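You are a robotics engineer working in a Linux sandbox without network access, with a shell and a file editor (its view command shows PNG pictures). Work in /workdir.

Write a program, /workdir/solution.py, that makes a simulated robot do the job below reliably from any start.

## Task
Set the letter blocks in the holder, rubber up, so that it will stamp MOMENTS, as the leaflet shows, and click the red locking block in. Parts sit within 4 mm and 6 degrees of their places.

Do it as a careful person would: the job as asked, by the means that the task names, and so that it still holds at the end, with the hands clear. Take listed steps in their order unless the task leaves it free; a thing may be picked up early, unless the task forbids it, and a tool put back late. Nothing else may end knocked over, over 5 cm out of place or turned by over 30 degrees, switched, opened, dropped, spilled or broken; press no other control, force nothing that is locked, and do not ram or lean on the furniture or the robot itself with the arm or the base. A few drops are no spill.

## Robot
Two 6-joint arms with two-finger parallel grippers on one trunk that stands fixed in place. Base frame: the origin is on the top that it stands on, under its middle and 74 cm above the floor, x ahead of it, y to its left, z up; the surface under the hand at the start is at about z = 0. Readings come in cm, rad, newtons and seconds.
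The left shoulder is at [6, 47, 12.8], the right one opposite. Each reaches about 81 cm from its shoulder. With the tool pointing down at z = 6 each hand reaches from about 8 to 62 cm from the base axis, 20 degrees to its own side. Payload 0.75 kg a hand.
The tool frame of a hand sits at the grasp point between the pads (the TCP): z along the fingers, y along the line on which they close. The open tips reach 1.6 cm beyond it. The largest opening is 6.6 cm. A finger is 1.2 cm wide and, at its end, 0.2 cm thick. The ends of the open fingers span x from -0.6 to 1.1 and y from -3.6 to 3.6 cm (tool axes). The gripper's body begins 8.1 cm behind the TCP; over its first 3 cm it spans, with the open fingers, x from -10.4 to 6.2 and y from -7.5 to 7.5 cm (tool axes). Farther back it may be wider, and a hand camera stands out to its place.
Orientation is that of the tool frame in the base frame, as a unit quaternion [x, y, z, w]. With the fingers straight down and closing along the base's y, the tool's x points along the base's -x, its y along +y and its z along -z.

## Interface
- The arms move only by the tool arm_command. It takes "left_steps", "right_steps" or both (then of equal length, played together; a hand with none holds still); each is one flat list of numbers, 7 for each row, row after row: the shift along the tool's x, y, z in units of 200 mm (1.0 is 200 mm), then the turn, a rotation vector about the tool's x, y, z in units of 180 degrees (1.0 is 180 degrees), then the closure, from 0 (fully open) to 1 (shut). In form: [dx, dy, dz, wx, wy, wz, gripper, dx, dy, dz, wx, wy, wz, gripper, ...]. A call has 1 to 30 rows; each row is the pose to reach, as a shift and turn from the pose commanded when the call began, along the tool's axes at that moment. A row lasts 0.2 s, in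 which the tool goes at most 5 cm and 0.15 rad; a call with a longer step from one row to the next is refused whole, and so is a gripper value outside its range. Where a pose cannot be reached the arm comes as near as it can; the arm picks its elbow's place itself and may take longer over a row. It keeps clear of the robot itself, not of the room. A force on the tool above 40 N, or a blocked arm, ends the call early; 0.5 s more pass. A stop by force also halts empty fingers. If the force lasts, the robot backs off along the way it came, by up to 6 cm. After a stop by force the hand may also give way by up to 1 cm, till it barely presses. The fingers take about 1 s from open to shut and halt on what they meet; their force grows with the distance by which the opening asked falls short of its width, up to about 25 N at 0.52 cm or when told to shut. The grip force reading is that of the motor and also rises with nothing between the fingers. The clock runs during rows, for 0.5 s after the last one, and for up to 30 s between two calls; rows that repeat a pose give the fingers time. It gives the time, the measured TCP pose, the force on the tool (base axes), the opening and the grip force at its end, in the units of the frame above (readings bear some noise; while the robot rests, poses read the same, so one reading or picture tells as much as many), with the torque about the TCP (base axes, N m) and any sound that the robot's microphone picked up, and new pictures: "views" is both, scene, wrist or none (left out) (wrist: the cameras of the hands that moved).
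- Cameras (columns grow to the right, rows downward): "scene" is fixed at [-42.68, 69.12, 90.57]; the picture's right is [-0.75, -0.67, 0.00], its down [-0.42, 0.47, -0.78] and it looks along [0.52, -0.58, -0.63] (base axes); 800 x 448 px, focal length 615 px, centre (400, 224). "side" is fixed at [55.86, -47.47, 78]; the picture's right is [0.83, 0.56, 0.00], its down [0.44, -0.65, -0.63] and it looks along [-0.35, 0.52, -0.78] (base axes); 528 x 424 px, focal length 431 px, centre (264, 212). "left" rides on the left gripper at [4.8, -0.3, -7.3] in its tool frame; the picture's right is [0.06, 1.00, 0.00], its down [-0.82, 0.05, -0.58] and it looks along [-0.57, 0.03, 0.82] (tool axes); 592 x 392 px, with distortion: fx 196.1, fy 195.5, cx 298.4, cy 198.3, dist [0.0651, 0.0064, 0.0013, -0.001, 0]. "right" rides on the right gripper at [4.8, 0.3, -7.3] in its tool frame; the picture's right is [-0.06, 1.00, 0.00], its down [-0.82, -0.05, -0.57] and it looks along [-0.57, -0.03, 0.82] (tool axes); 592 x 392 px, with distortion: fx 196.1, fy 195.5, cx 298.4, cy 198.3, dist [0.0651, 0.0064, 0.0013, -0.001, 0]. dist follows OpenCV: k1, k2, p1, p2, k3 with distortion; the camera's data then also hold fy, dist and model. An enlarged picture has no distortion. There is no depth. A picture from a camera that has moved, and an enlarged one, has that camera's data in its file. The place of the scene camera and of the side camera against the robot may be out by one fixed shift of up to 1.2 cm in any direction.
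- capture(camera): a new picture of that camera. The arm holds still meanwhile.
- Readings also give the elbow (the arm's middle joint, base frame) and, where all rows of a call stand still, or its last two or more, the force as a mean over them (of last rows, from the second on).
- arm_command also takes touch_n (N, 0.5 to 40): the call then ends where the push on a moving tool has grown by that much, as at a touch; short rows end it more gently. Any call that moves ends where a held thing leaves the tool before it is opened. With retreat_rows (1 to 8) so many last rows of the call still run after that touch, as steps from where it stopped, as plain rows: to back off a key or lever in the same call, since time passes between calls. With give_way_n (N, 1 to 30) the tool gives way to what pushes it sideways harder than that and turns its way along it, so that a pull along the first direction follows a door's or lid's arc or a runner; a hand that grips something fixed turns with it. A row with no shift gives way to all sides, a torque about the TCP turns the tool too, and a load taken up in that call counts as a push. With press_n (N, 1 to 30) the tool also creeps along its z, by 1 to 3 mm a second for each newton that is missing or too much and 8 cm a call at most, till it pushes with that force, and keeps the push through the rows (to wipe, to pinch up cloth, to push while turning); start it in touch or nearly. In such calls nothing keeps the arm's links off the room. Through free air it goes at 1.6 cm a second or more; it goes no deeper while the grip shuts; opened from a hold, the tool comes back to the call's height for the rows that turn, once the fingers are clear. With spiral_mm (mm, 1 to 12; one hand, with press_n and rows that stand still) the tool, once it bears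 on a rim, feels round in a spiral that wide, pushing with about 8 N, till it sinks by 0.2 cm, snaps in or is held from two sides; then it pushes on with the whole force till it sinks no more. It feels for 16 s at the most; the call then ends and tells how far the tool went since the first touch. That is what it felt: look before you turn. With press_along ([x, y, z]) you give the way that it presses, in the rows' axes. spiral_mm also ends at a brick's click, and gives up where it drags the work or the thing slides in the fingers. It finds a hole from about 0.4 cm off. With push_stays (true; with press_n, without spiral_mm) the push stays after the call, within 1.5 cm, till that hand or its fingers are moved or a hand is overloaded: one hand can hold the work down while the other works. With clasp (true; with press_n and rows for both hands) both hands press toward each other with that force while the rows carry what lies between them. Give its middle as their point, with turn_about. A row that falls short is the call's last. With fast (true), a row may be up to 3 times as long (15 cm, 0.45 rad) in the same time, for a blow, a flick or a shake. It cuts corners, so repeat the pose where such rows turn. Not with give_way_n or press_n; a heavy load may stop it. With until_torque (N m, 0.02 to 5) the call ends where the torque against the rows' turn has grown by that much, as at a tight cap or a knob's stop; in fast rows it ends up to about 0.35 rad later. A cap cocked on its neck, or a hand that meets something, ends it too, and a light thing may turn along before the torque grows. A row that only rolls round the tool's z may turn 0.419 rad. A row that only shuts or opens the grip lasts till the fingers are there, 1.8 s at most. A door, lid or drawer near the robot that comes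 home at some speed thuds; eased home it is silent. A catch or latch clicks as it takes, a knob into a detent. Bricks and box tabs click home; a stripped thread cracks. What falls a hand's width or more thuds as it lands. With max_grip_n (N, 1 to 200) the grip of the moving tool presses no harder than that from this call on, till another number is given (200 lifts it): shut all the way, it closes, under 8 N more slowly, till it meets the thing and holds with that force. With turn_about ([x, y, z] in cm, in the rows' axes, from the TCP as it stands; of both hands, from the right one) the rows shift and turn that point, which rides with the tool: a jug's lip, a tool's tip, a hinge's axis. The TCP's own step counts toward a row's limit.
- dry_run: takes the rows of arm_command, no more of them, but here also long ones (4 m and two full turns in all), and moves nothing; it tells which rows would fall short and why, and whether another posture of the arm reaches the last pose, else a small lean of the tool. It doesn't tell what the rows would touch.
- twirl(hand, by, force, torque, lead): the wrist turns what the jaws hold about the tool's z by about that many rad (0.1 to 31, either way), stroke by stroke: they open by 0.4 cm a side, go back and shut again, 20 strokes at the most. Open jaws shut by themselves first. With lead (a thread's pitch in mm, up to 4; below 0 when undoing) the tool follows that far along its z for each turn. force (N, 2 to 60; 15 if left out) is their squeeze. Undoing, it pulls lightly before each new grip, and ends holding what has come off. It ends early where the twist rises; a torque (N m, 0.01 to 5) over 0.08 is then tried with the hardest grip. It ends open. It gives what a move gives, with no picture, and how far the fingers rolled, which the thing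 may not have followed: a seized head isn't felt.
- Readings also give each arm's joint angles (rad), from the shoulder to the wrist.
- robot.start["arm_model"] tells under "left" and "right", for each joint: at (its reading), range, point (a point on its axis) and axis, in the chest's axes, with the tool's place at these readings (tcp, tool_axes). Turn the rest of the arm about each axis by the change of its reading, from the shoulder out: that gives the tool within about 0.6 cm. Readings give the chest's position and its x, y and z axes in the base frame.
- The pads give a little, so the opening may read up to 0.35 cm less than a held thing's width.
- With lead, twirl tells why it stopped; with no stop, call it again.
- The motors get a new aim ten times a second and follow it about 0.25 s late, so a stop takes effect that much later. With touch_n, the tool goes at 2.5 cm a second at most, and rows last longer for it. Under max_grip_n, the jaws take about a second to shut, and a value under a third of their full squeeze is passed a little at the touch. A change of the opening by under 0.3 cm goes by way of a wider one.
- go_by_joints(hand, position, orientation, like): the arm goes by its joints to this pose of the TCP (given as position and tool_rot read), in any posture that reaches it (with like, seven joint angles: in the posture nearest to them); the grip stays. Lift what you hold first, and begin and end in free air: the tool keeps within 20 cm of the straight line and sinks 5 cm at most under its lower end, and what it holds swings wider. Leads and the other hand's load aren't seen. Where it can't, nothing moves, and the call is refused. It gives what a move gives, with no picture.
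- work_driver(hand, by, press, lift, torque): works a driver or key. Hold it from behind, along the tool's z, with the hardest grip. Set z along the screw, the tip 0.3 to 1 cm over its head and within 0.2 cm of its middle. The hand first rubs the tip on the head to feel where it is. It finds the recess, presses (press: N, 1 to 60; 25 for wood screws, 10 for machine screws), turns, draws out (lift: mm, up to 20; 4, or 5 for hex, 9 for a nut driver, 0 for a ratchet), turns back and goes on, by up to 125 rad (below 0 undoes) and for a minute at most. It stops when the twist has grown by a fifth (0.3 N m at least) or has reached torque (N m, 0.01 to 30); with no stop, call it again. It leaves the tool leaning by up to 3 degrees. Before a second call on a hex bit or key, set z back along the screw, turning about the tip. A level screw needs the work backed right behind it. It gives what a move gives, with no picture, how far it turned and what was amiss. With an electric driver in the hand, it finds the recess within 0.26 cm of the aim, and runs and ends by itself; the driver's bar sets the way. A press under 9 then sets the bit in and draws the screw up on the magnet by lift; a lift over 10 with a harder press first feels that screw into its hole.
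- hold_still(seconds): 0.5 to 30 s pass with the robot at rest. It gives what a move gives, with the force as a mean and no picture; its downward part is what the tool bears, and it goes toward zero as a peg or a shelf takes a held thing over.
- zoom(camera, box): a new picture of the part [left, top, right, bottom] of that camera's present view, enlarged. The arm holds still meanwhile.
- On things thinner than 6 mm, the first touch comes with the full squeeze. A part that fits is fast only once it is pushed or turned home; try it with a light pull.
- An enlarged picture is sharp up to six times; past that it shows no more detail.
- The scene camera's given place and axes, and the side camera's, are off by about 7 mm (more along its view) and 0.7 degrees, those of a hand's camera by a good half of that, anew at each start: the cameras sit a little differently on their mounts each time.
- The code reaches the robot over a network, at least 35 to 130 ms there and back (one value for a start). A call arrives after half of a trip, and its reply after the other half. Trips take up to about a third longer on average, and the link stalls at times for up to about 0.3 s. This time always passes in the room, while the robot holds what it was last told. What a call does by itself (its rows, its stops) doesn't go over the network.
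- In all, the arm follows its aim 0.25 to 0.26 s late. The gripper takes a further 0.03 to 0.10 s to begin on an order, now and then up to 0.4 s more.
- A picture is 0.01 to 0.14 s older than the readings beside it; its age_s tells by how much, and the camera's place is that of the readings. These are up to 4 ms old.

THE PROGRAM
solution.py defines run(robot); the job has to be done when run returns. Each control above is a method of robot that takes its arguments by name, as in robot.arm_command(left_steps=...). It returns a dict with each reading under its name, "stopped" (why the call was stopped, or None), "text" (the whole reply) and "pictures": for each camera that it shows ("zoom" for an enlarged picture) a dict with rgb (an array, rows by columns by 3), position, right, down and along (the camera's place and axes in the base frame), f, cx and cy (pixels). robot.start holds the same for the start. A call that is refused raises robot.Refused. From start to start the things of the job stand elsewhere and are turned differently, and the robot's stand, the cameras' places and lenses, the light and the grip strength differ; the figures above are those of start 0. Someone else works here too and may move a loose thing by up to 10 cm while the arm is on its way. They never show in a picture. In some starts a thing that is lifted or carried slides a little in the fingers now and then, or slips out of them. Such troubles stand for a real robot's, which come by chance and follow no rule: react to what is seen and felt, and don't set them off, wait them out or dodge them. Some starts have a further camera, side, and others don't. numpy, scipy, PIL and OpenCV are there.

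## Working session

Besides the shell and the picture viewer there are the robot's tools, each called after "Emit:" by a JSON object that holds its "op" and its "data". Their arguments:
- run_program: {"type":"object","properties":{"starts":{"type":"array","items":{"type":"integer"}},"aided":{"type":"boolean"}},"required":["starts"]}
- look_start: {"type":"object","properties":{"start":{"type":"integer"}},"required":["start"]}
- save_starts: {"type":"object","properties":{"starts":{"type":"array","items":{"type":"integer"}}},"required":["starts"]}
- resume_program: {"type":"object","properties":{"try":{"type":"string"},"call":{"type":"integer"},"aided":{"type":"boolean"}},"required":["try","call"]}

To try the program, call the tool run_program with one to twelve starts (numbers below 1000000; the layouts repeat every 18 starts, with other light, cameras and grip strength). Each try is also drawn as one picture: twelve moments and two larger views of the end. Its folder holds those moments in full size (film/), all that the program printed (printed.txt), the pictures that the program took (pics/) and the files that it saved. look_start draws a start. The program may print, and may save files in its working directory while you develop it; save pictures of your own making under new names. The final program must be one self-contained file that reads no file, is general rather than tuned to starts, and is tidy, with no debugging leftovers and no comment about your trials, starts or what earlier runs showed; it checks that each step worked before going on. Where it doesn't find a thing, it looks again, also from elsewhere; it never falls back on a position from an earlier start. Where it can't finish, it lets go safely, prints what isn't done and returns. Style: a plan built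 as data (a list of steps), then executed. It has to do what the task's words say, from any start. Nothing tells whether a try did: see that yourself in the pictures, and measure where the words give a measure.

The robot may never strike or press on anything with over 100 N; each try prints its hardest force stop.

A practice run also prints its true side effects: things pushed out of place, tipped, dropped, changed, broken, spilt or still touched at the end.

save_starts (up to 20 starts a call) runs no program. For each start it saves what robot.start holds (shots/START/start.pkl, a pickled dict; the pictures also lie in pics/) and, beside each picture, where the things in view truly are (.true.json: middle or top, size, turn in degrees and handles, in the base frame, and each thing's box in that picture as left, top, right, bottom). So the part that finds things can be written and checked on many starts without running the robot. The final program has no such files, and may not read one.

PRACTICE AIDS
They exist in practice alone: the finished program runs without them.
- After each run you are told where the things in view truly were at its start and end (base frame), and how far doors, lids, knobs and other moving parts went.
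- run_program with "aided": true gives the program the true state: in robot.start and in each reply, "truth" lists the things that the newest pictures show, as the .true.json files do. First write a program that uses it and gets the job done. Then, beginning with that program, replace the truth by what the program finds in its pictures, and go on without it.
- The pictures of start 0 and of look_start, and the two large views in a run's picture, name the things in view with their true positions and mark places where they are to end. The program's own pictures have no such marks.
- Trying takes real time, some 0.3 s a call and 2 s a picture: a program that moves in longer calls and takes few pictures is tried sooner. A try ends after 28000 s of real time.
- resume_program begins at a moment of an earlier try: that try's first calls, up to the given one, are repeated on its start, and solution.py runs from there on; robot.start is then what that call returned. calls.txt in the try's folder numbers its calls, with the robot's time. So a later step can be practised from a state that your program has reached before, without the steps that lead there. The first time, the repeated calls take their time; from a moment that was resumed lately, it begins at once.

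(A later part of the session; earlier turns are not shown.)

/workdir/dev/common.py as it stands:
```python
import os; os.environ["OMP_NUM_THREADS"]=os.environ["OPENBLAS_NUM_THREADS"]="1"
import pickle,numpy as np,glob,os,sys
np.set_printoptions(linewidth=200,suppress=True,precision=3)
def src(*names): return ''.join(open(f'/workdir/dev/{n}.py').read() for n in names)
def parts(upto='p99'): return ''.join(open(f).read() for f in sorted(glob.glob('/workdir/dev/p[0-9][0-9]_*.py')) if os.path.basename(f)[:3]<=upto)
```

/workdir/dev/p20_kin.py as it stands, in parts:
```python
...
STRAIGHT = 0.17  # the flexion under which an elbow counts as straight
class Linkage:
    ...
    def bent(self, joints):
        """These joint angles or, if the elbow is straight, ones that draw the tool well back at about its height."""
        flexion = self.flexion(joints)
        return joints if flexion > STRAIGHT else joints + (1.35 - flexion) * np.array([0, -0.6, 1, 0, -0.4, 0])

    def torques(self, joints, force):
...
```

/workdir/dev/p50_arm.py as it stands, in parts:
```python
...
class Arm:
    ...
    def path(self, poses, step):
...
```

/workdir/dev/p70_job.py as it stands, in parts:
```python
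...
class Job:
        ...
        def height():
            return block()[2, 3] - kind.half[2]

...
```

```bash
cd /workdir/dev; cat p70_job.py
```

```text
# ---------------------------------------------------------------- the job

# Views of the table for the left hand, mirrored for the right: x, y, z, heading and lean in degrees.
SURVEY = [(31, 41, 22, 85, -5), (31, 25, 22, 85, 5), (31, 13, 21, 70, 5), (17, 7, 22, 65, 0), (16, 29, 24, 80, 10)]
SURVEY_CHANGES = [(4, -4, -3, -25, 10), (-4, 4, -3, 25, -10)]


class Job:
    def __init__(self, robot):
        self.sounds = []
        self.arms = [Arm(robot, name, self.sounds) for name in ("left", "right")]
        self.calibration = Calibration(self.arms)
        self.scene = Scene(self.calibration)
        self.planner = Planner(self.arms, self.scene)
        self.held, self.mistaken = None, []

    @property
    def locked(self):
        """Whether the locking block was heard to snap in, and not to pop out since."""
        heard = " ".join(self.sounds)
        return heard.rfind("snap") > heard.rfind("pop")

    # -------- moving about

    @staticmethod
    def parking(arm):
        return make_pose(upright(arm.side * 90 * DEG), (27, arm.side * 44, 22))

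    def park(self, arms=None):
        for arm in arms or self.arms:
            if not arm.synced:
                arm.sync()
            if length((arm.pose - self.parking(arm))[:3, 3]) > 3:
                arm.move(*self.planner.route(arm, self.parking(arm)))

    def travel(self, arm, goal):
        self.park([other for other in self.arms if other is not arm])
        arm.move(*self.planner.route(arm, goal, self.held.load if self.held else None))

    def withdraw(self, arm):
        """Take the hand up, clear of the things on the table."""
        rise = 9.5 - arm.pose[2, 3]
        if rise > 0.5:
            for poses in ([backed(arm.pose, min(rise, STANDOFF))], [shifted(arm.pose, rise * Z)], [backed(arm.pose, 4)]):
                poses = [shifted(arm.pose, min(rise, 2.5) * Z)] * arm.holding + poses
                if arm.path(poses, 1.5):
                    return arm.move(*poses, step=1.5, touching=True)

    def go_to_view(self, place, faces=(), eyes=()):
        """Bring a hand's camera to look at a place, at one of the faces and not from the earlier eyes; gives the arm."""
        for arm, tool in self.planner.views(place, faces, eyes)[:20]:
            try:
                self.travel(arm, tool)
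                return arm
            except NoWay:
                continue
        raise NoWay("there is no way to look at a block closely")

    # -------- looking

    def survey(self, attempt=0):
        """Look over the whole table for the holder and the loose blocks; later attempts look from more places."""
        self.park()
        pictures, views = [], list(SURVEY)
        if attempt > 1:
            views += list(np.add(SURVEY[::-1], SURVEY_CHANGES[attempt % 2]))
        for arm in self.arms:
            arm.grip(OPEN_GAP)
            for x, y, z, heading, lean in views:
                try:
                    self.travel(arm, make_pose(turn(lean * DEG * Y) @ upright(arm.side * heading * DEG), (x, arm.side * y, z)))
                except NoWay:
                    continue
                pictures.append(arm.look())
            if not self.scene.surveyed:
                arm.whiten([picture for picture in pictures if picture.arm is arm])
        supports = [0]
        if self.scene.surveyed:
            self.calibration.relax(0.5)
            for picture in pictures:
                picture.boxes = self.scene.row()
            supports = [self.calibration.observe_holder(picture).support for picture in pictures]
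        if np.percentile(supports, 65) < 0.45:
            supports = self.calibration.start_afresh(pictures)
        if np.percentile(supports, 65) < 0.45:
            raise Setback("the holder is not in sight")
        self.scene.surveyed = True
        for picture in pictures:
            picture.arm.locate(picture)
            picture.boxes = self.scene.row() + [POST]
        self.scene.spots = spot_blocks(pictures, self.calibration.holder(), self.scene.allows)
        note("survey", np.round(supports, 2), self.calibration.state[:3].round(2), *[f"{s.best[0].name}:{s.best[1]:.2f}{s.best[2][:2, 3].round().astype(int)}" for s in self.scene.spots if s.best[1] > 0.25])  # dev

    def examine(self, spot, kind):
        """Look at a spot closely, from more sides till its block shows its marked face; tell if it is of this kind."""
        pose, eyes, plain, faces, found = spot.guesses[kind][1], [], [], [], None
        holder = self.calibration.holder()
        least = 1.25 if on_holder(holder, pose) else 0
        for _ in range(5):
            place = pose[:3, 3] if found else self.scene.resting_point(pose)
            picture = self.go_to_view(place, faces, eyes).look(place, 4.8)
            picture.boxes = self.scene.row()
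            eyes.append(picture.eye)
            fits = recognise(picture, kind, place, 2.0)
            note("examine", kind.name, picture.arm.name, place.round(1), [(f.kind.name, round(f.merit, 2), round(f.support, 2), round(tilt_of(f.pose) / DEG), top_face(f.pose).astype(int).tolist()) for f in fits[:3]], fit=fits[0] if fits else None, picture=picture)  # dev
            fits = [fit for fit in fits if fit.score > least]
            if not fits:
                if found or len(eyes) > 1:
                    break
                continue
            found, marked = read_marks(picture, fits, plain)
            pose = found.pose
            unseen = [face for face in FACES @ pose[:3, :3].T if face[2] > -0.5 and all(face @ other < 0.7 for other in plain)]
            if marked and found.support > 0.5 or not unseen or on_holder(holder, pose):
                break
            faces = [face for face in unseen if face @ pose[:3, 2] > 0.7] or unseen
        if found:
            spot.guesses = {found.kind: (1.0, pose)}
        else:
            self.scene.spots.remove(spot)
        return found is not None and found.kind is kind

    def find(self, kind):
        """A spot with a loose block of this kind, looked at closely; one that lies on the holder comes first."""
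        def rank(spot):
            merit, pose = spot.guesses[kind]
            tried = any(other is kind and length((pose - place)[:2, 3]) < 1.5 for other, place in self.mistaken)
            in_the_way = merit >= SURE and on_holder(self.calibration.holder(), pose)
            return tried, not in_the_way, -min(merit - 0.2 * (not self.scene.allows(pose[:3, 3], 1.6)), 0.6), pose[1, 3]

        spots = [spot for spot in self.scene.spots if spot.guesses.get(kind, (-1,))[0] > max(spot.best[1] - 0.3, -0.2)]
        for spot in sorted(spots, key=rank)[:3]:
            merit, pose = spot.guesses[kind]
            if self.examine(spot, kind):
                return spot
            self.mistaken.append((kind, pose))
            if merit > 0.45:
                break
        raise Setback(f"{kind.name} is not in sight")

    def follow_up(self, arm, kind, pose, doubt):
        """See again where a loose block lies, before the hand comes nearer."""
        picture = arm.look(pose[:3, 3], 3.4)
        fit = refind(picture, kind, pose, [doubt, doubt, doubt, 0.03, 0.03, 0.04])
        note("follow", round(fit.merit, 2), round(fit.support, 2), difference(fit.pose, pose)[:3].round(2), (difference(fit.pose, pose)[3:] / DEG).round(1), fit=fit, picture=picture)  # dev
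        if fit.merit < 0.1 or fit.support < 0.3 or fit.score < 0.8:
            raise Setback(f"{kind.name} is no longer where it was")
        return fit.pose

    def measure_grip(self, picture):
        """See how the held block sits in the fingers; tell whether the picture shows that."""
        way, axes = self.held, np.kron(np.eye(2), picture.tool[:3, :3])
        if not way.arm.holding:
            raise Setback(f"{way.kind.name} has slipped out of the fingers")
        pose = picture.tool @ invert(way.grip)
        picture.boxes = []
        fit = refit(picture, way.kind, pose, axes @ np.diag([0.25, 0.08, 0.25, 0.02, 0.08, 0.02]) ** 2 @ axes.T)
        if fit.merit < 0.5 or fit.support < 0.45:
            patch = Patch(picture, pose[:3, 3], 1.5)
            _, guess = max((patch.match(way.kind, turn(angle * DEG * picture.tool[:3, 1]) @ pose[:3, :3])
                            for angle in range(-45, 46, 5)), key=lambda one: one[0])
            other = refit(picture, way.kind, guess, axes @ np.diag([0.5, 0.1, 0.6, 0.03, 0.12, 0.03]) ** 2 @ axes.T)
            fit = max(fit, other, key=lambda one: one.score)
        note("grip", round(fit.merit, 2), round(fit.support, 2), (axes.T @ difference(fit.pose, pose) / np.repeat([1, DEG], 3)).round(2), fit=fit, picture=picture)  # dev
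        seen = fit.merit > 0.3 and fit.support > 0.3
        if seen:
            way.grip = invert(fit.pose) @ picture.tool
        return seen

    def sight_holder(self, picture, boxes):
        """The holder's pose as this picture shows it."""
        picture.boxes = boxes + self.scene.loose()
        self.calibration.relax(0.15)
        fit = self.calibration.observe_holder(picture)
        note("holder", round(fit.support, 2), fit.count, difference(fit.pose, self.calibration.holder())[:3].round(2), (difference(fit.pose, self.calibration.holder())[3:] / DEG).round(1), holder=fit, picture=picture)  # dev
        if fit.support < 0.35:
            raise Setback("the holder is not where it was")
        return fit.pose

    def sight_seated(self, picture, holder, slot, boxes=()):
        """Whether a slot's block sits in the channel, or None if the picture doesn't tell; notes how far along it is."""
        kind, pose = KINDS[ROW[slot]], self.scene.seated[slot]
        picture.boxes = [*self.scene.row(but=slot), *boxes, (holder @ BENCH[1][0] @ make_pose(position=-0.1 * Z), BENCH[1][1])]
        fit = refind(picture, kind, holder @ pose, [0.2, 0.2, 0.15, 0.03, 0.03, 0.02])
        error = difference(invert(holder) @ fit.pose, self.scene.seat(slot))
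        note("seated", kind.name, round(fit.merit, 2), round(fit.support, 2), error[:3].round(2), (error[3:] / DEG).round(1), fit=fit, picture=picture)  # dev
        seen = fit.merit > 0.25 and fit.support > 0.35
        if seen and np.all(np.abs(error[:3]) < (0.9, 0.4, 0.4)) and length(error[3:]) < 6 * DEG:
            self.scene.seated[slot] = shifted(self.scene.seat(slot), error[0] * X)
            return True
        return False if fit.count > 40 and (fit.support < 0.4 or seen and abs(error[0]) > 0.9) else None

    def confirm(self, slots, arm=None):
        """Check from above that these blocks sit in their slots, first with the given arm as it stands."""
        eyes = []
        for _ in range(3):
            place = apply(self.calibration.holder(), np.mean([self.scene.seat(slot)[:3, 3] for slot in slots], axis=0))
            picture = arm.look(place, 7) if arm else self.go_to_view(place, [Z], eyes).look(place, 20)
            holder = self.sight_holder(picture, self.scene.row())
            self.sight_seated(picture, holder, LOCK) if LOCK in slots else None  # dev
            slots = [slot for slot in slots if not (self.locked if slot == LOCK else self.sight_seated(picture, holder, slot))]
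            if not slots:
                return
            arm, eyes = None, eyes + [picture.eye]
        if not self.locked:  # nothing is taken out of a locked row
            for slot in slots:
                del self.scene.seated[slot]
        raise Setback(f"{ROW[slots[0]]} is not seen in its slot")

    # -------- handling a block

    def take(self, way, spot):
        arm, pose = way.arm, way.pose
        self.travel(arm, backed(pose @ way.grip, STANDOFF))
        arm.grip(way.opening)
        for distance, doubt in ((2.2, 0.35), (0, 0.15), (0, 0.15)):
            if way.squarely:
                pose = self.follow_up(arm, way.kind, pose, doubt)
            else:
                self.sight_holder(arm.look(pose[:3, 3], 20), self.scene.row())
            arm.settle(backed(pose @ way.grip, distance), 0.12)
        arm.grip(0)
        note("took", arm.gap, difference(arm.pose, pose @ way.grip)[:3].round(2))  # dev
        if not arm.holding or way.squarely and not -0.3 < arm.gap - way.width < 0.25:
            raise Setback(f"{way.kind.name} is not held properly")
        self.scene.spots.remove(spot)
        self.held = replace(way, pose=pose)
        self.withdraw(arm)

    def let_go(self):
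        way, self.held = self.held, None
        way.arm.grip(way.opening)
        self.withdraw(way.arm)

    def put_down(self):
        """Stand the held block at its resting place; gives its new spot."""
        way, arm = self.held, self.held.arm
        tool = way.rest @ way.grip
        self.travel(arm, backed(tool, STANDOFF))
        arm.move(shifted(tool, 2.5 * Z), step=2.0)
        if way.squarely:
            self.measure_grip(arm.look((arm.pose @ invert(way.grip))[:3, 3], 3.4))
        rest = tool @ invert(way.grip)
        tool = shifted(tool, (way.kind.lowest(way.rest) - way.kind.lowest(rest)) * Z)
        arm.settle(shifted(tool, 0.7 * Z), 0.15)
        arm.move(tool, step=0.5, touching=True)
        spot = Spot({way.kind: (1.0, settled(way.kind, rest))})
        self.let_go()
        self.scene.spots.append(spot)
        return spot

    def seat(self, slot):
        """Put the held block into the channel, one edge first, and slide it to its place."""
        way, arm, kind = self.held, self.held.arm, self.held.kind
        holder = self.calibration.holder()

        def tool(x, across, height, roll=ENTRY_ROLL):
            return holder @ in_channel(kind, x, across, height, roll) @ way.grip

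        def block():
            return invert(holder) @ arm.pose @ invert(way.grip)

        def height():
            return block()[2, 3] - kind.half[2]

        def sight(field):
            nonlocal holder
            pose = arm.pose @ invert(way.grip)
            picture = arm.look(pose[:3, 3], field)
            holder = self.sight_holder(picture, self.scene.row() + [(pose, kind.half + 0.3)])
            if not self.measure_grip(picture) or not suits_channel(kind, way.grip):
                raise Setback(f"{kind.name} has slid in the fingers")
            return picture

        x = self.scene.landing(slot)
        aside = 0 if slot + 1 in self.scene.seated else 0.7
        self.travel(arm, tool(x - aside, 0.25, RIM + HOVER))
        sight(20)
        if not aside:
            arm.settle(tool(x, 0.25, RIM + 2.0), 0.05)
        for attempt in range(6):
            arm.settle(tool(x - aside, 0.25, RIM + 0.6), 0.15)
            picture = sight(6)
            if slot and self.sight_seated(picture, holder, slot - 1, [kind.box(arm.pose @ invert(way.grip))]) is False:
                raise Setback(f"{ROW[slot - 1]} has left its slot")
            x = self.scene.landing(slot) + 0.08 * attempt * (slot == LOCK)
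            arm.settle(tool(x, 0.25, RIM + 0.25), 0.06)
            note("entry", (difference(arm.pose, tool(x, 0.25, RIM + 0.25)) / np.repeat([1, DEG], 3)).round(2), arm.force)  # dev
            arm.move(tool(x, 0.25, RIM - 0.5), tool(x, -0.3, RIM - 0.5), tool(x, -0.3, RIM - 0.85, ENTRY_ROLL / 3),
                     step=0.25, touching=True)
            note("in", block()[:3, 3].round(2), (turn_vector(block()[:3, :3]) / DEG).round(1), arm.force)  # dev
            if height() < RIM - 0.35:
                across = block()[1, 3] + 0.08
                arm.move(tool(x, across, FLOOR, 0), step=0.4, touching=True)
                note("down", block()[:3, 3].round(2), arm.force)  # dev
                if height() < FLOOR + 0.55:
                    break
            arm.move(tool(x, 0.25, RIM + 0.6), step=0.5, touching=True)
        else:
            raise Setback(f"{kind.name} does not go into the channel")
        home = self.scene.seat(slot)[0, 3] + (0.3 if slot < PACKED else -0.3 if slot == LOCK else 0)
        arm.move(tool(home, across, FLOOR, 0), step=0.3, touching=True)
        note("home", (block()[:3, 3] - self.scene.seat(slot)[:3, 3]).round(2), (turn_vector(block()[:3, :3]) / DEG).round(1), arm.force)  # dev
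        if slot == LOCK:
            self.click(arm, tool(max(home, block()[0, 3] - 0.1), across, FLOOR, 0))
        else:
            arm.move(tool(block()[0, 3], across, FLOOR, 0), touching=True)
        self.scene.seated[slot] = self.scene.seat(slot)
        self.let_go()

    def click(self, arm, tool):
        """Press the seated locking block down, harder each time, till it clicks."""
        for force in (7, 11, 15, 19, 24, 30):
            if not self.locked:
                arm.move(tool, touching=True, push=-force * Z)
                note("press", force, "".join(self.sounds), arm.force, difference(arm.pose, tool)[:3].round(2))  # dev
                arm.move(arm.pose if self.locked else tool, touching=True)
        if not self.locked:
            raise Setback("the locking block does not click")

    def set_block(self, slot):
        """Find a slot's block and bring it to its seat, by way of the board where it has to be turned or handed over."""
        kind = KINDS[ROW[slot]]
        spot = self.find(kind)
        for _ in range(5):
            way = self.planner.choose(kind, spot.best[2], spot, slot)
            note("way", kind.name, way.arm.name, round(way.cost, 1), round(math.acos(min(1, -(way.pose @ way.grip)[2, 2])) / DEG), None if way.rest is None else way.rest[:2, 3].round(1))  # dev
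            self.take(way, spot)
            if way.rest is None:
                self.seat(slot)
                return self.confirm([slot], way.arm)
            spot = self.put_down()
            if not self.examine(spot, kind):
                break
        raise Setback(f"{kind.name} did not come to lie as it should")

    def fill_row(self, count):
        """Set, in their order, those of the first count blocks that are not in their slots."""
        for slot in range(count):
            if slot not in self.scene.seated:
                self.set_block(slot)

    def check_row(self, count=0):
        """With the first count slots filled, see that each block set so far still sits in its slot."""
        self.fill_row(count)
        for _, slots in itertools.groupby(sorted(self.scene.seated), lambda slot: slot * 3 // len(ROW)):
            self.confirm(list(slots))

    def free_hands(self):
        """After a setback: take the hands up, with whatever they hold put down."""
        if self.held and self.locked and self.held.kind.name == "red":
            self.scene.seated[LOCK], self.held = self.scene.seat(LOCK), None
        if self.held and not self.held.arm.holding:
            self.held = None
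        for arm in self.arms:
            if arm.closure == 1 and not (self.held and self.held.arm is arm):
                arm.grip(min(max(arm.gap, 3) + PLAY, OPEN_GAP))
            self.withdraw(arm)
            if not arm.synced:
                arm.sync()
        if self.held:
            self.held = self.planner.way_out(self.held)
            self.put_down()


PLAN = [("find the holder and the blocks", Job.survey, ()),
        *((f"set {name} in slot {slot + 1}", Job.fill_row, (slot + 1,)) for slot, name in enumerate(ROW[:LOCK])),
        ("check the letters", Job.check_row, (LOCK,)),
        ("click the red locking block in", Job.fill_row, (len(ROW),)),
        ("check the whole row", Job.check_row, (len(ROW),)),
        ("take the hands clear", Job.park, ())]
ATTEMPTS = 10
FAULTS = (Setback, ValueError, ArithmeticError, cv2.error)


def attempt_step(job, title, action, arguments):
    """Try a step, and again after a fresh look round if it fails; tell whether it got done."""
    for attempt in range(ATTEMPTS):
        try:
            if attempt:
                job.free_hands()
                job.survey(attempt)
                job.check_row()
            action(job, *arguments)
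            return True
        except FAULTS as fault:
            print(f"{title}: {fault}")
    return False


def give_up(job, steps):
    """Put down whatever is held, take the hands clear and tell which steps are left."""
    for _ in range(3):
        try:
            job.free_hands()
            job.park()
            steps = [step for step in steps if step[1] is not Job.park]
            break
        except FAULTS as fault:
            print(f"let go: {fault}")
    print("Not done:", "; ".join(title for title, _, _ in steps) or "nothing")


def run(robot):
    job = Job(robot)
    for index, step in enumerate(PLAN):
        if not attempt_step(job, *step):
            return give_up(job, PLAN[index:])
    print("Done: the row stamps MOMENTS and is locked.")
```

```bash
cd /workdir/dev; cat p65_plan.py p55_calibration.py; cat mk.py; ls
```

```text
# ---------------------------------------------------------------- choosing how to move

STANDOFF = 7.0  # from how far the hand comes straight at a block
ENTRY_ROLL = 10 * DEG  # how much a block leans as it enters the channel
SLIDE = 1.2  # how far a carried block may slide down in the fingers
HOVER = 4.0  # how high over the rim a block is brought
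PLAY = 1.4  # how much wider than a block the fingers open


def backed(tool, distance):
    return shifted(tool, -distance * tool[:3, 2])


def in_channel(kind, x, across, height, roll):
    """A block's pose in the holder's frame, given its near lower edge: across from the near wall, and its height."""
    return make_pose(turn(roll * X), (x, across - CHANNEL[1], height)) @ make_pose(position=(0, *kind.half[1:]))


def suits_channel(kind, grip):
    """Whether a block held so can go down to the holder's floor with the fingers above the rim."""
    tips = apply(grip, [(-0.55, 0, TIP), (0.55, 0, TIP)])
    return (abs(grip[1, 1]) > 0.97 and grip[2, 2] < -math.cos(32 * DEG) and np.abs(tips[:, 0]).min() < kind.half[0]
            and RIM - FLOOR + 0.05 < tips[:, 2].min() + kind.half[2] < 2 * kind.half[2] - 0.45)


@dataclass
class Way:
    """A way to move a block: grip is the tool's pose in the block's frame, rest where it is put down, if not seated.

    The fingers open by play wider than the block. Unless it is held squarely, its pose is only a nominal one.
    """
    cost: float
    arm: Arm
    kind: Kind
    pose: np.ndarray
    grip: np.ndarray
    play: float = PLAY
    squarely: bool = True
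    rest: np.ndarray = None

    @property
    def width(self):
        return 2 * self.kind.half[np.argmax(np.abs(self.grip[:3, 1]))]

    @property
    def opening(self):
        return self.width + self.play

    @property
    def load(self):
        points = apply(invert(self.grip), lattice(*[(-1, 0, 1)] * 3).reshape(-1, 3) * self.kind.half)
        return np.vstack([points, points + SLIDE * Z])


class Planner:
    def __init__(self, arms, scene):
        self.arms, self.scene = arms, scene

    def strain(self, arm, poses, crowding):
        """The cost of having the tool at these poses; infinite if it can't be there."""
        postures = [arm.linkage.solve(pose, 0.4) for pose in poses]
        if any(joints is None for joints in postures) or (worst := max(map(crowding, poses))) > 0.97:
            return math.inf
        reach = length(arm.linkage.chain(postures[0])[1] - arm.linkage.shoulder)
        tight = any(arm.linkage.solve(pose, 1) is None for pose in poses)
        return 4 * worst ** 2 + 0.7 * tight + (max(reach - 45, 0) / 16) ** 2 + 3 * arm.was_stopped_near(postures)

    def route(self, arm, goal, load=None):
        """Poses that lead to the goal in straight lines without meeting anything."""
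        linkage, start, end = arm.linkage, arm.true_joints, arm.linkage.solve(goal)
        if end is None:
            raise NoWay(f"the {arm.name} arm can't reach a pose")
        crowding = self.scene.gauge(arm.gap, load=load)
        options = [[goal], [shifted(arm.pose, 3 * Z), shifted(goal, 3 * Z), goal]]
        for x, y, z in ((24, 24, 12), (26, 10, 13), (28, 36, 14), (16, 18, 13), (26, 22, 20)):
            via = linkage.solve(make_pose(upright(arm.side * 90 * DEG), (x, arm.side * y, z)))
            options.append([linkage.forward(np.r_[via[:5], joints[5]]) for joints in (start, end)] + [goal])
        usual, best = max(crowding(arm.pose), crowding(goal)), (math.inf, None)
        for poses in options:
            path = arm.path(poses, 2.0)
            if path is not None:
                worst, stopped = max(crowding(linkage.forward(joints)) for joints in path), arm.was_stopped_near(path)
                if worst < max(usual, 0.85) + 0.05:
                    best = min(best, (max(worst - usual, 0) + len(path) / 200 + stopped, poses), key=lambda one: one[0])
                if worst < usual + 0.05 and not stopped:
                    break
        if best[1] is None:
            raise NoWay(f"the {arm.name} arm has no clear way")
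        return best[1]

    def views(self, place, faces, eyes):
        """Arms and tool poses to look at a place from, best first: at one of the faces, and away from earlier eyes."""
        crowding, options = self.scene.gauge(OPEN_GAP), []
        for arm, heading, pitch in itertools.product(self.arms, range(0, 360, 30), (-25, -10, 8, 25)):
            tool = backed(make_pose(upright(heading * DEG) @ turn(-pitch * DEG * Y), place), 9)
            cost = self.strain(arm, [tool], crowding)
            if cost < math.inf:
                sight = unit((tool @ arm.mount)[:3, 3] - place)
                cost += 0.1 * abs(arm.linkage.solve(tool)[5] - arm.joints[5]) + 0.03 * max(-arm.side * place[1], 0)
                cost += sum(max(sight @ unit(eye - place) - 0.8, 0) * 6 for eye in eyes)
                cost -= 6 * max((min(sight @ face, 0.65) for face in faces), default=-abs(sight[2] - 0.87))
                options.append((cost, arm, tool))
        return [option[1:] for option in sorted(options, key=lambda option: option[0])]

    def grasps(self, kind, pose, spot, seating, play=PLAY):
        """Ways to take hold of a block: for seating by its head and foot near the top, else deep and by any two sides."""
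        up, ways = pose[2, :3], []
        for axis in [1] if seating else np.flatnonzero(np.abs(up) < 0.6):
            crowding = self.scene.gauge(2 * kind.half[axis] + play, but=spot)
            for side, pitch in itertools.product((-1, 1), range(-24, 25, 6) if seating else range(-48, 43, 6)):
                closing = side * np.eye(3)[axis]
                ahead = turn(pitch * DEG * closing) @ (-Z if seating else unit(up @ closing * closing - up))
                tip = np.array([0.4 * ahead[0], 0, 1.5 - kind.half[2] + 0.5 * abs(ahead[0])]) if seating else 0.2 * ahead
                grip = make_pose(np.column_stack([np.cross(closing, ahead), closing, ahead]), tip - TIP * ahead)
                tool = pose @ grip
                for arm in self.arms:
                    cost = self.strain(arm, [tool, backed(tool, 2), backed(tool, STANDOFF), shifted(tool, 2.5 * Z)], crowding)
                    if cost < math.inf:
                        ways.append(Way(cost + (pitch / (22 if seating else 60)) ** 2, arm, kind, pose, grip, play))
        if not ways and not seating and play == PLAY:
            return self.grasps(kind, pose, spot, seating, PLAY / 2)
        return sorted(ways, key=lambda way: way.cost)

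    def seating_strain(self, arm, kind, grip, slot):
        holder, seat = self.scene.calibration.holder(), self.scene.seat(slot)
        tool = holder @ seat @ grip
        entry = [holder @ in_channel(kind, seat[0, 3] + aside, 0.2, RIM + above, ENTRY_ROLL) @ grip
                 for aside, above in ((0, 0), (-1.2, HOVER))]
        return self.strain(arm, [tool, backed(tool, 5), *entry], self.scene.gauge(3 + PLAY, row=False))

    def direct(self, kind, pose, spot, slot):
        """The best way to take a block straight to its seat."""
        ways = [replace(way, cost=way.cost + self.seating_strain(way.arm, kind, way.grip, slot))
                for twin in kind.twins if pose[2, 2] > 0.8 for way in self.grasps(kind, pose @ twin, spot, True)]
        return min((way for way in ways if way.cost < math.inf), key=lambda way: way.cost, default=None)

    def resting_places(self, spot, slot):
        """Free places on the board, the handiest for the arm nearest to the slot first."""
        holder, blocks = self.scene.calibration.holder(), self.scene.loose(spot)
        seat = (holder @ self.scene.seat(slot))[:3, 3]
        shoulder = min((arm.linkage.shoulder for arm in self.arms), key=lambda point: length(point - seat))
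        places = []
        for local in lattice(np.arange(-27, 28, 3), np.arange(-6, 15, 2.5), BOARD_TOP).reshape(-1, 3):
            place = apply(holder, local)
            room = min([length(pose[:2, 3] - place[:2]) - 2 for pose, _ in blocks] +
                       [box_distance(local, *BENCH[1][:2]), length(place[:2]) - 9, LEAFLET_FOOT - local[1] - 4])
            if room > 3.2:
                places.append((max(8 - room, 0) / 4 + (max(length((place - shoulder)[:2]) - 38, 0) / 14) ** 2, place))
        return sorted(places, key=lambda one: one[0])

    def put_downs(self, way, spot, places, top):
        """Ways to go on from a grasp by putting the block down with the given face, or nearly so, on top."""
        closing, ahead = way.grip[:3, 1], way.grip[:3, 2]
        crowding = self.scene.gauge(way.opening, but=spot)
        level = math.atan2(top @ way.grip[:3, 0], -top @ ahead)
        pitch = np.clip(level, -42 * DEG, 32 * DEG)
        if abs(top @ closing) > 0.3 or abs(level - pitch) > 21 * DEG:
            return
        ways = []
        for (cost, place), heading in itertools.product(places, range(0, 360, 45)):
            rotation = upright(heading * DEG) @ turn(pitch * Y) @ way.grip[:3, :3].T
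            rest = make_pose(rotation, place + np.abs(rotation[2]) @ way.kind.half * Z)
            tool = rest @ way.grip
            if way.arm.linkage.solve(tool, 0.4) is not None:
                spin = abs(way.arm.linkage.solve(tool)[5] - way.arm.true_joints[5])
                cost += way.cost + (abs(level - pitch) / (15 * DEG)) ** 2 + 0.03 * spin
                ways.append(replace(way, cost=cost, rest=rest))
        for other in sorted(ways, key=lambda other: other.cost)[:24]:
            tool = other.rest @ way.grip
            other.cost += self.strain(way.arm, [tool, backed(tool, STANDOFF), shifted(tool, 3 * Z)], crowding)
            if other.cost < math.inf:
                yield other

    def detour(self, kind, pose, spot, slot, righting):
        """The best way to put a block down elsewhere, turned toward upright if righting, so that the next move is open."""
        now = top_face(pose)
        tops = [face for face in FACES if face[2] == now[2] + 1] if righting else [now]
        places = self.resting_places(spot, slot)
        ways = []
        for top in tops:
            found = (list(self.put_downs(way, spot, places, top)) for way in self.grasps(kind, pose, spot, False))
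            ways += itertools.chain(*itertools.islice(filter(None, found), 4))
        best = None
        for way in sorted(ways, key=lambda way: way.cost)[:40]:
            if best and way.cost + 0.5 > best.cost:
                break
            lying = settled(kind, way.rest)
            onward = (self.direct(kind, lying, spot, slot) if lying[2, 2] > 0.8 else
                      way if righting else self.detour(kind, lying, spot, slot, True))
            if onward and not (best and best.cost < way.cost + onward.cost / 2):
                best = replace(way, cost=way.cost + onward.cost / 2)
        return best

    def lift_off(self, kind, pose, spot, slot):
        """The best way to take a block off the holder however it lies there: with level fingers across the channel."""
        holder = self.scene.calibration.holder()
        x, y, z = (invert(holder) @ pose)[:3, 3]
        nominal = holder @ make_pose(position=(x, y * (abs(y) > 0.6), z if z > RIM + 2.2 else RIM + 0.6))
        places = self.resting_places(spot, slot)
        across = [way for way in self.grasps(kind, nominal, spot, False, 2 * PLAY) if abs(way.grip[1, 1]) > 0.9]
        ways = (other for way in across[:4] for other in self.put_downs(replace(way, squarely=False), spot, places, Z))
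        return min(ways, key=lambda way: way.cost, default=None)

    def way_out(self, way):
        """A way to put a held block down as it is: on a free place of the board, or else where it was taken from."""
        top = top_face(way.arm.pose @ invert(way.grip))
        ways = self.put_downs(way, None, self.resting_places(None, len(ROW) // 2), top)
        return min(ways, key=lambda other: other.cost, default=replace(way, rest=way.pose))

    def choose(self, kind, pose, spot, slot):
        """The way to bring a block to its seat or, failing that, nearer to it."""
        if on_holder(self.scene.calibration.holder(), pose):
            way = self.lift_off(kind, pose, spot, slot)
        else:
            way = self.direct(kind, pose, spot, slot) if pose[2, 2] > 0.8 else self.detour(kind, pose, spot, slot, True)
        if way is None or way.cost > 4:
            other = self.detour(kind, pose, spot, slot, False)
            way = other if other and (way is None or other.cost + 2 < way.cost) else way
        if way is None:
            raise NoWay(f"there is no way to take hold of {kind.name}")
        return way


def settled(kind, pose):
    """The pose in which a block comes to lie when let go on the board."""
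    top = top_face(pose)
    righted = turn(unit(np.cross(pose[:3, :3] @ top, Z)) * tilt_of(pose)) @ pose[:3, :3]
    return make_pose(righted, (*pose[:2, 3], BOARD_TOP + np.abs(top) @ kind.half))

# ---------------------------------------------------------------- calibration

class Calibration:
    """A Kalman filter for the holder's place and, for each arm, its joints' offsets and its camera's seat."""
    HOLDER_DOUBT = [3.0, 3.0, 0.1]
    ARM_DOUBT = [0.02, 0.02, 0.02, 0.045, 0.045, 0.045, 0.25, 0.25, 0.25, 0.005, 0.005, 0.005]

    def __init__(self, arms):
        self.state = np.zeros(3 + 12 * len(arms))
        self.parts = {arm: slice(3 + 12 * index, 15 + 12 * index) for index, arm in enumerate(arms)}
        for arm, part in self.parts.items():
            arm.errors = self.state[part]
        self.loosen()

    def loosen(self):
        self.doubt = np.diag(np.square(self.HOLDER_DOUBT + self.ARM_DOUBT * len(self.parts)))

    def relax(self, shift):
        """Allow for the holder having slid by about this much, and for the joints' play."""
        self.doubt += np.diag([shift, shift, shift / 30] + ([0.002] * 6 + [0] * 6) * len(self.parts)) ** 2

    def holder(self, state=None):
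        x, y, yaw = (self.state if state is None else state)[:3]
        return make_pose(turn(yaw * Z), (x, y, 0))

    def observe(self, picture, model, thing, least):
        """Fit a model that stands at thing(state), learn from it, and give the fit as the updated picture has it."""
        arm, part = picture.arm, self.parts[picture.arm]
        expected, slope = thing(self.state), np.zeros((6, len(self.state)))
        for index in np.r_[0:3, part]:
            state = self.state + 1e-4 * (np.arange(len(self.state)) == index)
            seen = picture.pose @ invert(arm.camera(picture.joints, state[part])) @ thing(state)
            slope[:, index] = difference(seen, expected) / 1e-4
        lever = np.eye(6)
        lever[:3, 3:] = np.cross(np.eye(3), expected[:3, 3] - picture.eye).T
        spread = slope @ self.doubt @ slope.T + lever @ np.diag(np.repeat([0.07, 0.0025], 3) ** 2) @ lever.T
        fit = fit_edges(picture, model, expected, spread)
        if fit.support >= least:
            gain = self.doubt @ slope.T @ np.linalg.inv(spread)
            self.state += gain @ difference(fit.pose, expected)
            self.doubt += gain @ (np.linalg.inv(np.linalg.inv(spread) + fit.information) - spread) @ gain.T
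            before = picture.pose
            arm.locate(picture)
            fit.pose = picture.pose @ invert(before) @ fit.pose
        return fit

    def observe_holder(self, picture, model=bench_edges):
        picture.arm.locate(picture)
        return self.observe(picture, model, self.holder, 0.35)

    def observe_fingers(self, picture):
        arm = picture.arm
        arm.locate(picture)
        picture.fingers = None
        return self.observe(picture, finger_edges(picture.gap),
                            lambda state: arm.linkage.forward(picture.joints + state[self.parts[arm]][:6]), 0.7)

    def start_afresh(self, pictures):
        """Find the holder without a guess, and the arms' errors with it."""
        guesses = sorted(((*find_holder(picture), picture) for picture in pictures), key=lambda guess: -guess[0])
        self.state[:3] = guesses[0][1]
        for arm in self.parts:
            arm.errors[6:] = *find_camera_shift([picture for picture in pictures if picture.arm is arm]), 0, 0, 0
        for _ in range(2):
            self.loosen()
            if len({picture.arm for picture in pictures if self.observe_fingers(picture).support >= 0.7}) < len(self.parts):
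                raise Setback("the fingertips are not in sight")
            supports = [self.observe_holder(picture).support for _, _, picture in guesses]
        return supports


def find_camera_shift(pictures):
    """A first guess at how far a hand's camera sits off its given place, from the dark outline of the open fingers."""
    picture, brightest = pictures[0], np.max([picture.rgb for picture in pictures], axis=0)
    edges, tool = finger_edges(picture.gap)(None, None), picture.pose @ invert(picture.arm.given_mount)
    shifts = lattice(*[np.arange(-2.4, 2.41, 0.15)] * 3).reshape(-1, 1, 3)

    def shade(beside):
        points = apply(tool, (edges.points + beside * edges.outward)[::3] - shifts)
        return np.log(picture.sample(picture.project(points), brightest).max(axis=-1) + 20)
    return shifts[np.clip(shade(0.12) - shade(-0.12), -0.6, 0.6).mean(axis=1).argmax(), 0]


def find_holder(picture):
    """A first guess at the holder in a picture: the area it explains (cm2) and its x, y and heading."""
    xs, ys = np.arange(-8, 62, 0.5), np.arange(-52, 52, 0.5)
    points = lattice(xs, ys, 2.4)[:, :, 0]
    rgb, seen = picture.sample(picture.project(points)), picture.sees(points)
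    seen &= unit(picture.eye - points)[..., 2] > 0.5
    wood, board = (np.float32((2 * likeness(name, rgb) - 1) * seen) for name in ("holder", "board"))
    best = (-np.inf, None)
    for yaw in np.arange(-180, 0, 6) * DEG:
        local = lattice(*[np.arange(-16, 16.1, 0.5)] * 2, 0)[:, :, 0] @ turn(yaw * Z)
        beyond = (np.abs(local[..., :2]) - HOLDER).max(axis=-1)
        merit = sum(cv2.filter2D(image, -1, np.float32(stencil), borderType=cv2.BORDER_CONSTANT)
                    for image, stencil in ((wood, beyond < 0), (board, 0.5 * ((beyond > 1) & (beyond < 3)))))
        row, column = np.unravel_index(merit.argmax(), merit.shape)
        best = max(best, (merit.max() / 4, (xs[row], ys[column], yaw)), key=lambda guess: guess[0])
    return best
from common import *
import sys,re
if sys.argv[1]=='final':
    s=''.join(l for l in parts('p99').splitlines(True) if not l.rstrip().endswith('# dev'))
    s=re.sub(r'\n+(# -{60,} )',r'\n\n\n\1',s)
else:
    s=parts(sys.argv[1])+src(*sys.argv[2:])
open('/workdir/solution.py','w').write(s)
compile(s,'solution.py','exec')
common.py
drop.py
e1.py
e10.py
e11.py
e12.py
e13.py
e14.py
e15.py
e16.py
e17.py
e18.py
e19.py
e2.py
e20.py
e21.py
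e22.py
e3.py
e4.py
e5.py
e6.py
e7.py
e8.py
e9.py
env.sh
final_a.py
final_b.py
final_c.py
glyph.pkl
mk.py
nt.py
p00_head.py
p10_geom.py
p20_kin.py
p25_colour.py
p30_picture.py
p35_hand.py
p40_holder.py
p45_block.py
p47_sight.py
p48_ident.py
p50_arm.py
p55_calibration.py
p60_scene.py
p65_plan.py
p70_job.py
pics.py
rec.py
replay.py
sheet.py
shove.py
show.py
sub.py
sv.py
t_1029.py
t_a.py
t_b.py
t_bent.py
t_blk.py
t_cal.py
t_col.py
t_cov.py
t_dry.py
t_dry2.py
t_empty.py
t_err.py
t_f0.py
t_f1.py
t_fing.py
t_fing2.py
t_fing3.py
t_follow.py
t_gap.py
t_gap2.py
t_geom.py
t_glyph.py
t_glyph2.py
t_glyph3.py
t_h.py
t_h2.py
t_id.py
t_kin.py
t_lag.py
t_leaf.py
t_list.py
t_over.py
t_plan.py
t_plan2.py
t_prep.py
t_refind.py
t_seated.py
t_self.py
t_self2.py
t_spot.py
t_starts.py
t_stiff.py
t_sv.py
t_tint.py
t_x.py
t_y.py
tr.py
xl.py
xl2.py
xlib.py
```

```bash
cd /workdir/dev; cat xl2.py; ls /workdir | head -80; cat t_bent.py
```

```text
def note(*a, **k):
    pass


def run(robot):
    np.set_printoptions(linewidth=200, suppress=True, precision=3)
    job = Job(robot)
    arm = job.arms[1]
    L = arm.linkage
    home = arm.pose

    def go(tag, pose, **k):
        try:
            r = robot.go_by_joints(hand="right", position=pose[:3, 3].tolist(), orientation=Rotation.from_matrix(pose[:3, :3]).as_quat().tolist(), **k)
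            arm.take_readings(r)
            arm.command = pose
            print(f"{tag:10s}", r["time_s"], r["right_position"], arm.joints, r["stopped"])
        except robot.Refused as e:
            print(tag, "refused", str(e)[:200])

    def fold(m, share):
        j = arm.joints + (m - L.flexion(arm.joints)) * np.array([0, -share, 1, 0, 0, 0])
        j[4] = 2.17
        go(f"fold {m}", L.forward(j), like=np.insert(j, 2, 0).tolist())

    def stretch():
        j = arm.joints - L.flexion(arm.joints) * np.array([0, -0.5, 1, 0, 0, 0])
        j[4] = 2.17
        go("stretch", L.forward(j), like=np.insert(j, 2, 0).tolist())

    h = L.heading(arm.joints[0])
    for k in range(7):
        for _ in range(3):
            if L.flexion(arm.joints) < -0.08:
                stretch()
            fold(1.0, 0.5)
            if L.flexion(arm.joints) > 0.17:
                break
        else:
            return
        go("back", shifted(home, -2 * h))
        try:
            arm.send([shifted(home, (1 + k) * h)])
        except Setback as e:
            pass
        print("straight", arm.joints)
        if k % 2:
            go("flip", shifted(home, -3 * h - 2 * Z))
dev
pics
runs
shots
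solution.py
start0
v

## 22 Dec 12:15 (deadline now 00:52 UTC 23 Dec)
Used start numbers: 0-17,118,119,128,137,143,1008-1037, 2000-2039 (saved/aided). dev/final_c.py = last full unaided build (11/12).
Done since: refine guard, direction-aware settle, refind(), nothing taken from locked row.
Open: (1) straight elbow at start 1029 (go_by_joints flips elbow down when moving horizontally inward);
(2) finger calibration wrong by 1 cm at start 2007 right; (3) S dropped on its side: follow_up merit 0.29 < 0.4 rejects it (start 1031).
log.pkl over 40 MB do not survive restarts.
from common import *
exec(parts('p99'))
for n in (1029,2032,2007,2026):
    s=pickle.load(open(f'../shots/{n}/start.pkl','rb'))
    for name in ('left','right'):
        L=Linkage(s['arm_model'][name],np.array(s['chest position']))
        j=np.delete(s[name+'_joint angles'],2)
        print(n,name,round(L.flexion(j),2),difference(L.forward(L.bent(j)),L.forward(j)))
```

```bash
cd /workdir; ls runs | tail -8; cat runs/049*/printed.txt | head -60
```

```text
042_start1029
046_start1029
046_start2032
046_start2040
046_start2045
047_start1029
048_start1029
049_start1029
fold 1.0   1.9 [25.73, -17.11, 20.03] [0.987 0.432 1.194 0.003 2.167 0.985] None
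back       3.3 [34.11, -4.61, 19.79] [ 0.987  0.655  0.69  -0.002  1.866  0.98 ] None
straight [ 0.986  0.89   0.246 -0.002  2.066  0.977]
fold 1.0   6.2 [25.85, -16.99, 19.44] [0.987 0.446 1.195 0.001 2.162 0.981] None
back       7.6 [34.15, -4.59, 19.75] [ 0.987  0.655  0.69  -0.004  1.864  0.978] None
straight [ 0.986  0.873  0.286 -0.002  2.046  0.976]
flip       10.2 [33.78, -5.1, 16.74] [ 0.986  0.602  0.885 -0.001  1.731  0.978] None
fold 1.0   11.5 [25.97, -16.8, 18.3] [0.987 0.479 1.193 0.001 2.163 0.976] None
back       12.9 [34.07, -4.63, 19.8] [0.986 0.651 0.695 0.001 1.863 0.98 ] None
straight [0.986 0.908 0.225 0.    2.079 0.979]
fold 1.0   15.9 [25.84, -16.92, 19.18] [0.986 0.455 1.193 0.004 2.165 0.981] None
back       17.3 [34.12, -4.65, 19.81] [ 0.986  0.653  0.692 -0.002  1.865  0.977] None
straight [ 0.986  0.901  0.234 -0.002  2.073  0.976]
flip       19.8 [33.8, -5.12, 16.67] [ 0.986  0.608  0.878 -0.002  1.738  0.978] None
fold 1.0   21.1 [25.98, -16.81, 18.16] [0.986 0.482 1.194 0.001 2.163 0.978] None
back       22.5 [34.08, -4.64, 19.78] [ 0.987  0.652  0.695 -0.002  1.863  0.98 ] None
straight [ 0.986  0.88   0.272 -0.002  2.054  0.979]
fold 1.0   25.3 [25.81, -17.03, 19.36] [0.987 0.447 1.198 0.001 2.163 0.983] None
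back       26.7 [34.03, -4.67, 19.75] [0.986 0.647 0.705 0.001 1.858 0.98 ] None
straight [0.986 0.894 0.236 0.002 2.07  0.977]
flip       29.3 [33.71, -5.11, 16.72] [0.986 0.604 0.884 0.002 1.735 0.98 ] None
fold 1.0   30.6 [25.91, -16.75, 18.27] [0.987 0.479 1.193 0.006 2.161 0.982] None
back       32.0 [34.13, -4.63, 19.76] [ 0.986  0.646  0.705 -0.003  1.853  0.98 ] None
straight [ 0.986  0.862  0.305 -0.002  2.037  0.977]
```

```bash
cd /workdir/dev; python - <<'E'
import sys
sys.path.insert(0,'/workdir/dev'); from sub import sub
sub('p20_kin.py',('''        """These joint angles or, if the elbow is straight, ones that draw the tool well back at about its height."""
        flexion = self.flexion(joints)
        return joints if flexion > STRAIGHT else joints + (1.35 - flexion) * np.array([0, -0.6, 1, 0, -0.4, 0])
''','''        """These joint angles or, if the elbow is straight, folded ones that can only be reached elbow up."""
        flexion = self.flexion(joints)
        if flexion < STRAIGHT:
            joints = joints + (1 - flexion) * np.array([0, -0.5, 1, 0, 0, 0])
            joints[4] = self.limits[4, 1] - 0.03
        return joints
'''))
E
python mk.py p99 rec; timeout 60 python t_bent.py
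```

```text
1029 left 1.22 [0. 0. 0. 0. 0. 0.]
1029 right -0.0 [ -9.716 -14.676   0.603  -0.487   0.322   0.   ]
2032 left 0.08 [-7.553 15.765  0.144  0.523  0.251  0.   ]
2032 right 1.51 [0. 0. 0. 0. 0. 0.]
2007 left 1.25 [0. 0. 0. 0. 0. 0.]
2007 right 0.32 [0. 0. 0. 0. 0. 0.]
2026 left 1.25 [0. 0. 0. 0. 0. 0.]
2026 right 0.41 [0. 0. 0. 0. 0. 0.]
```

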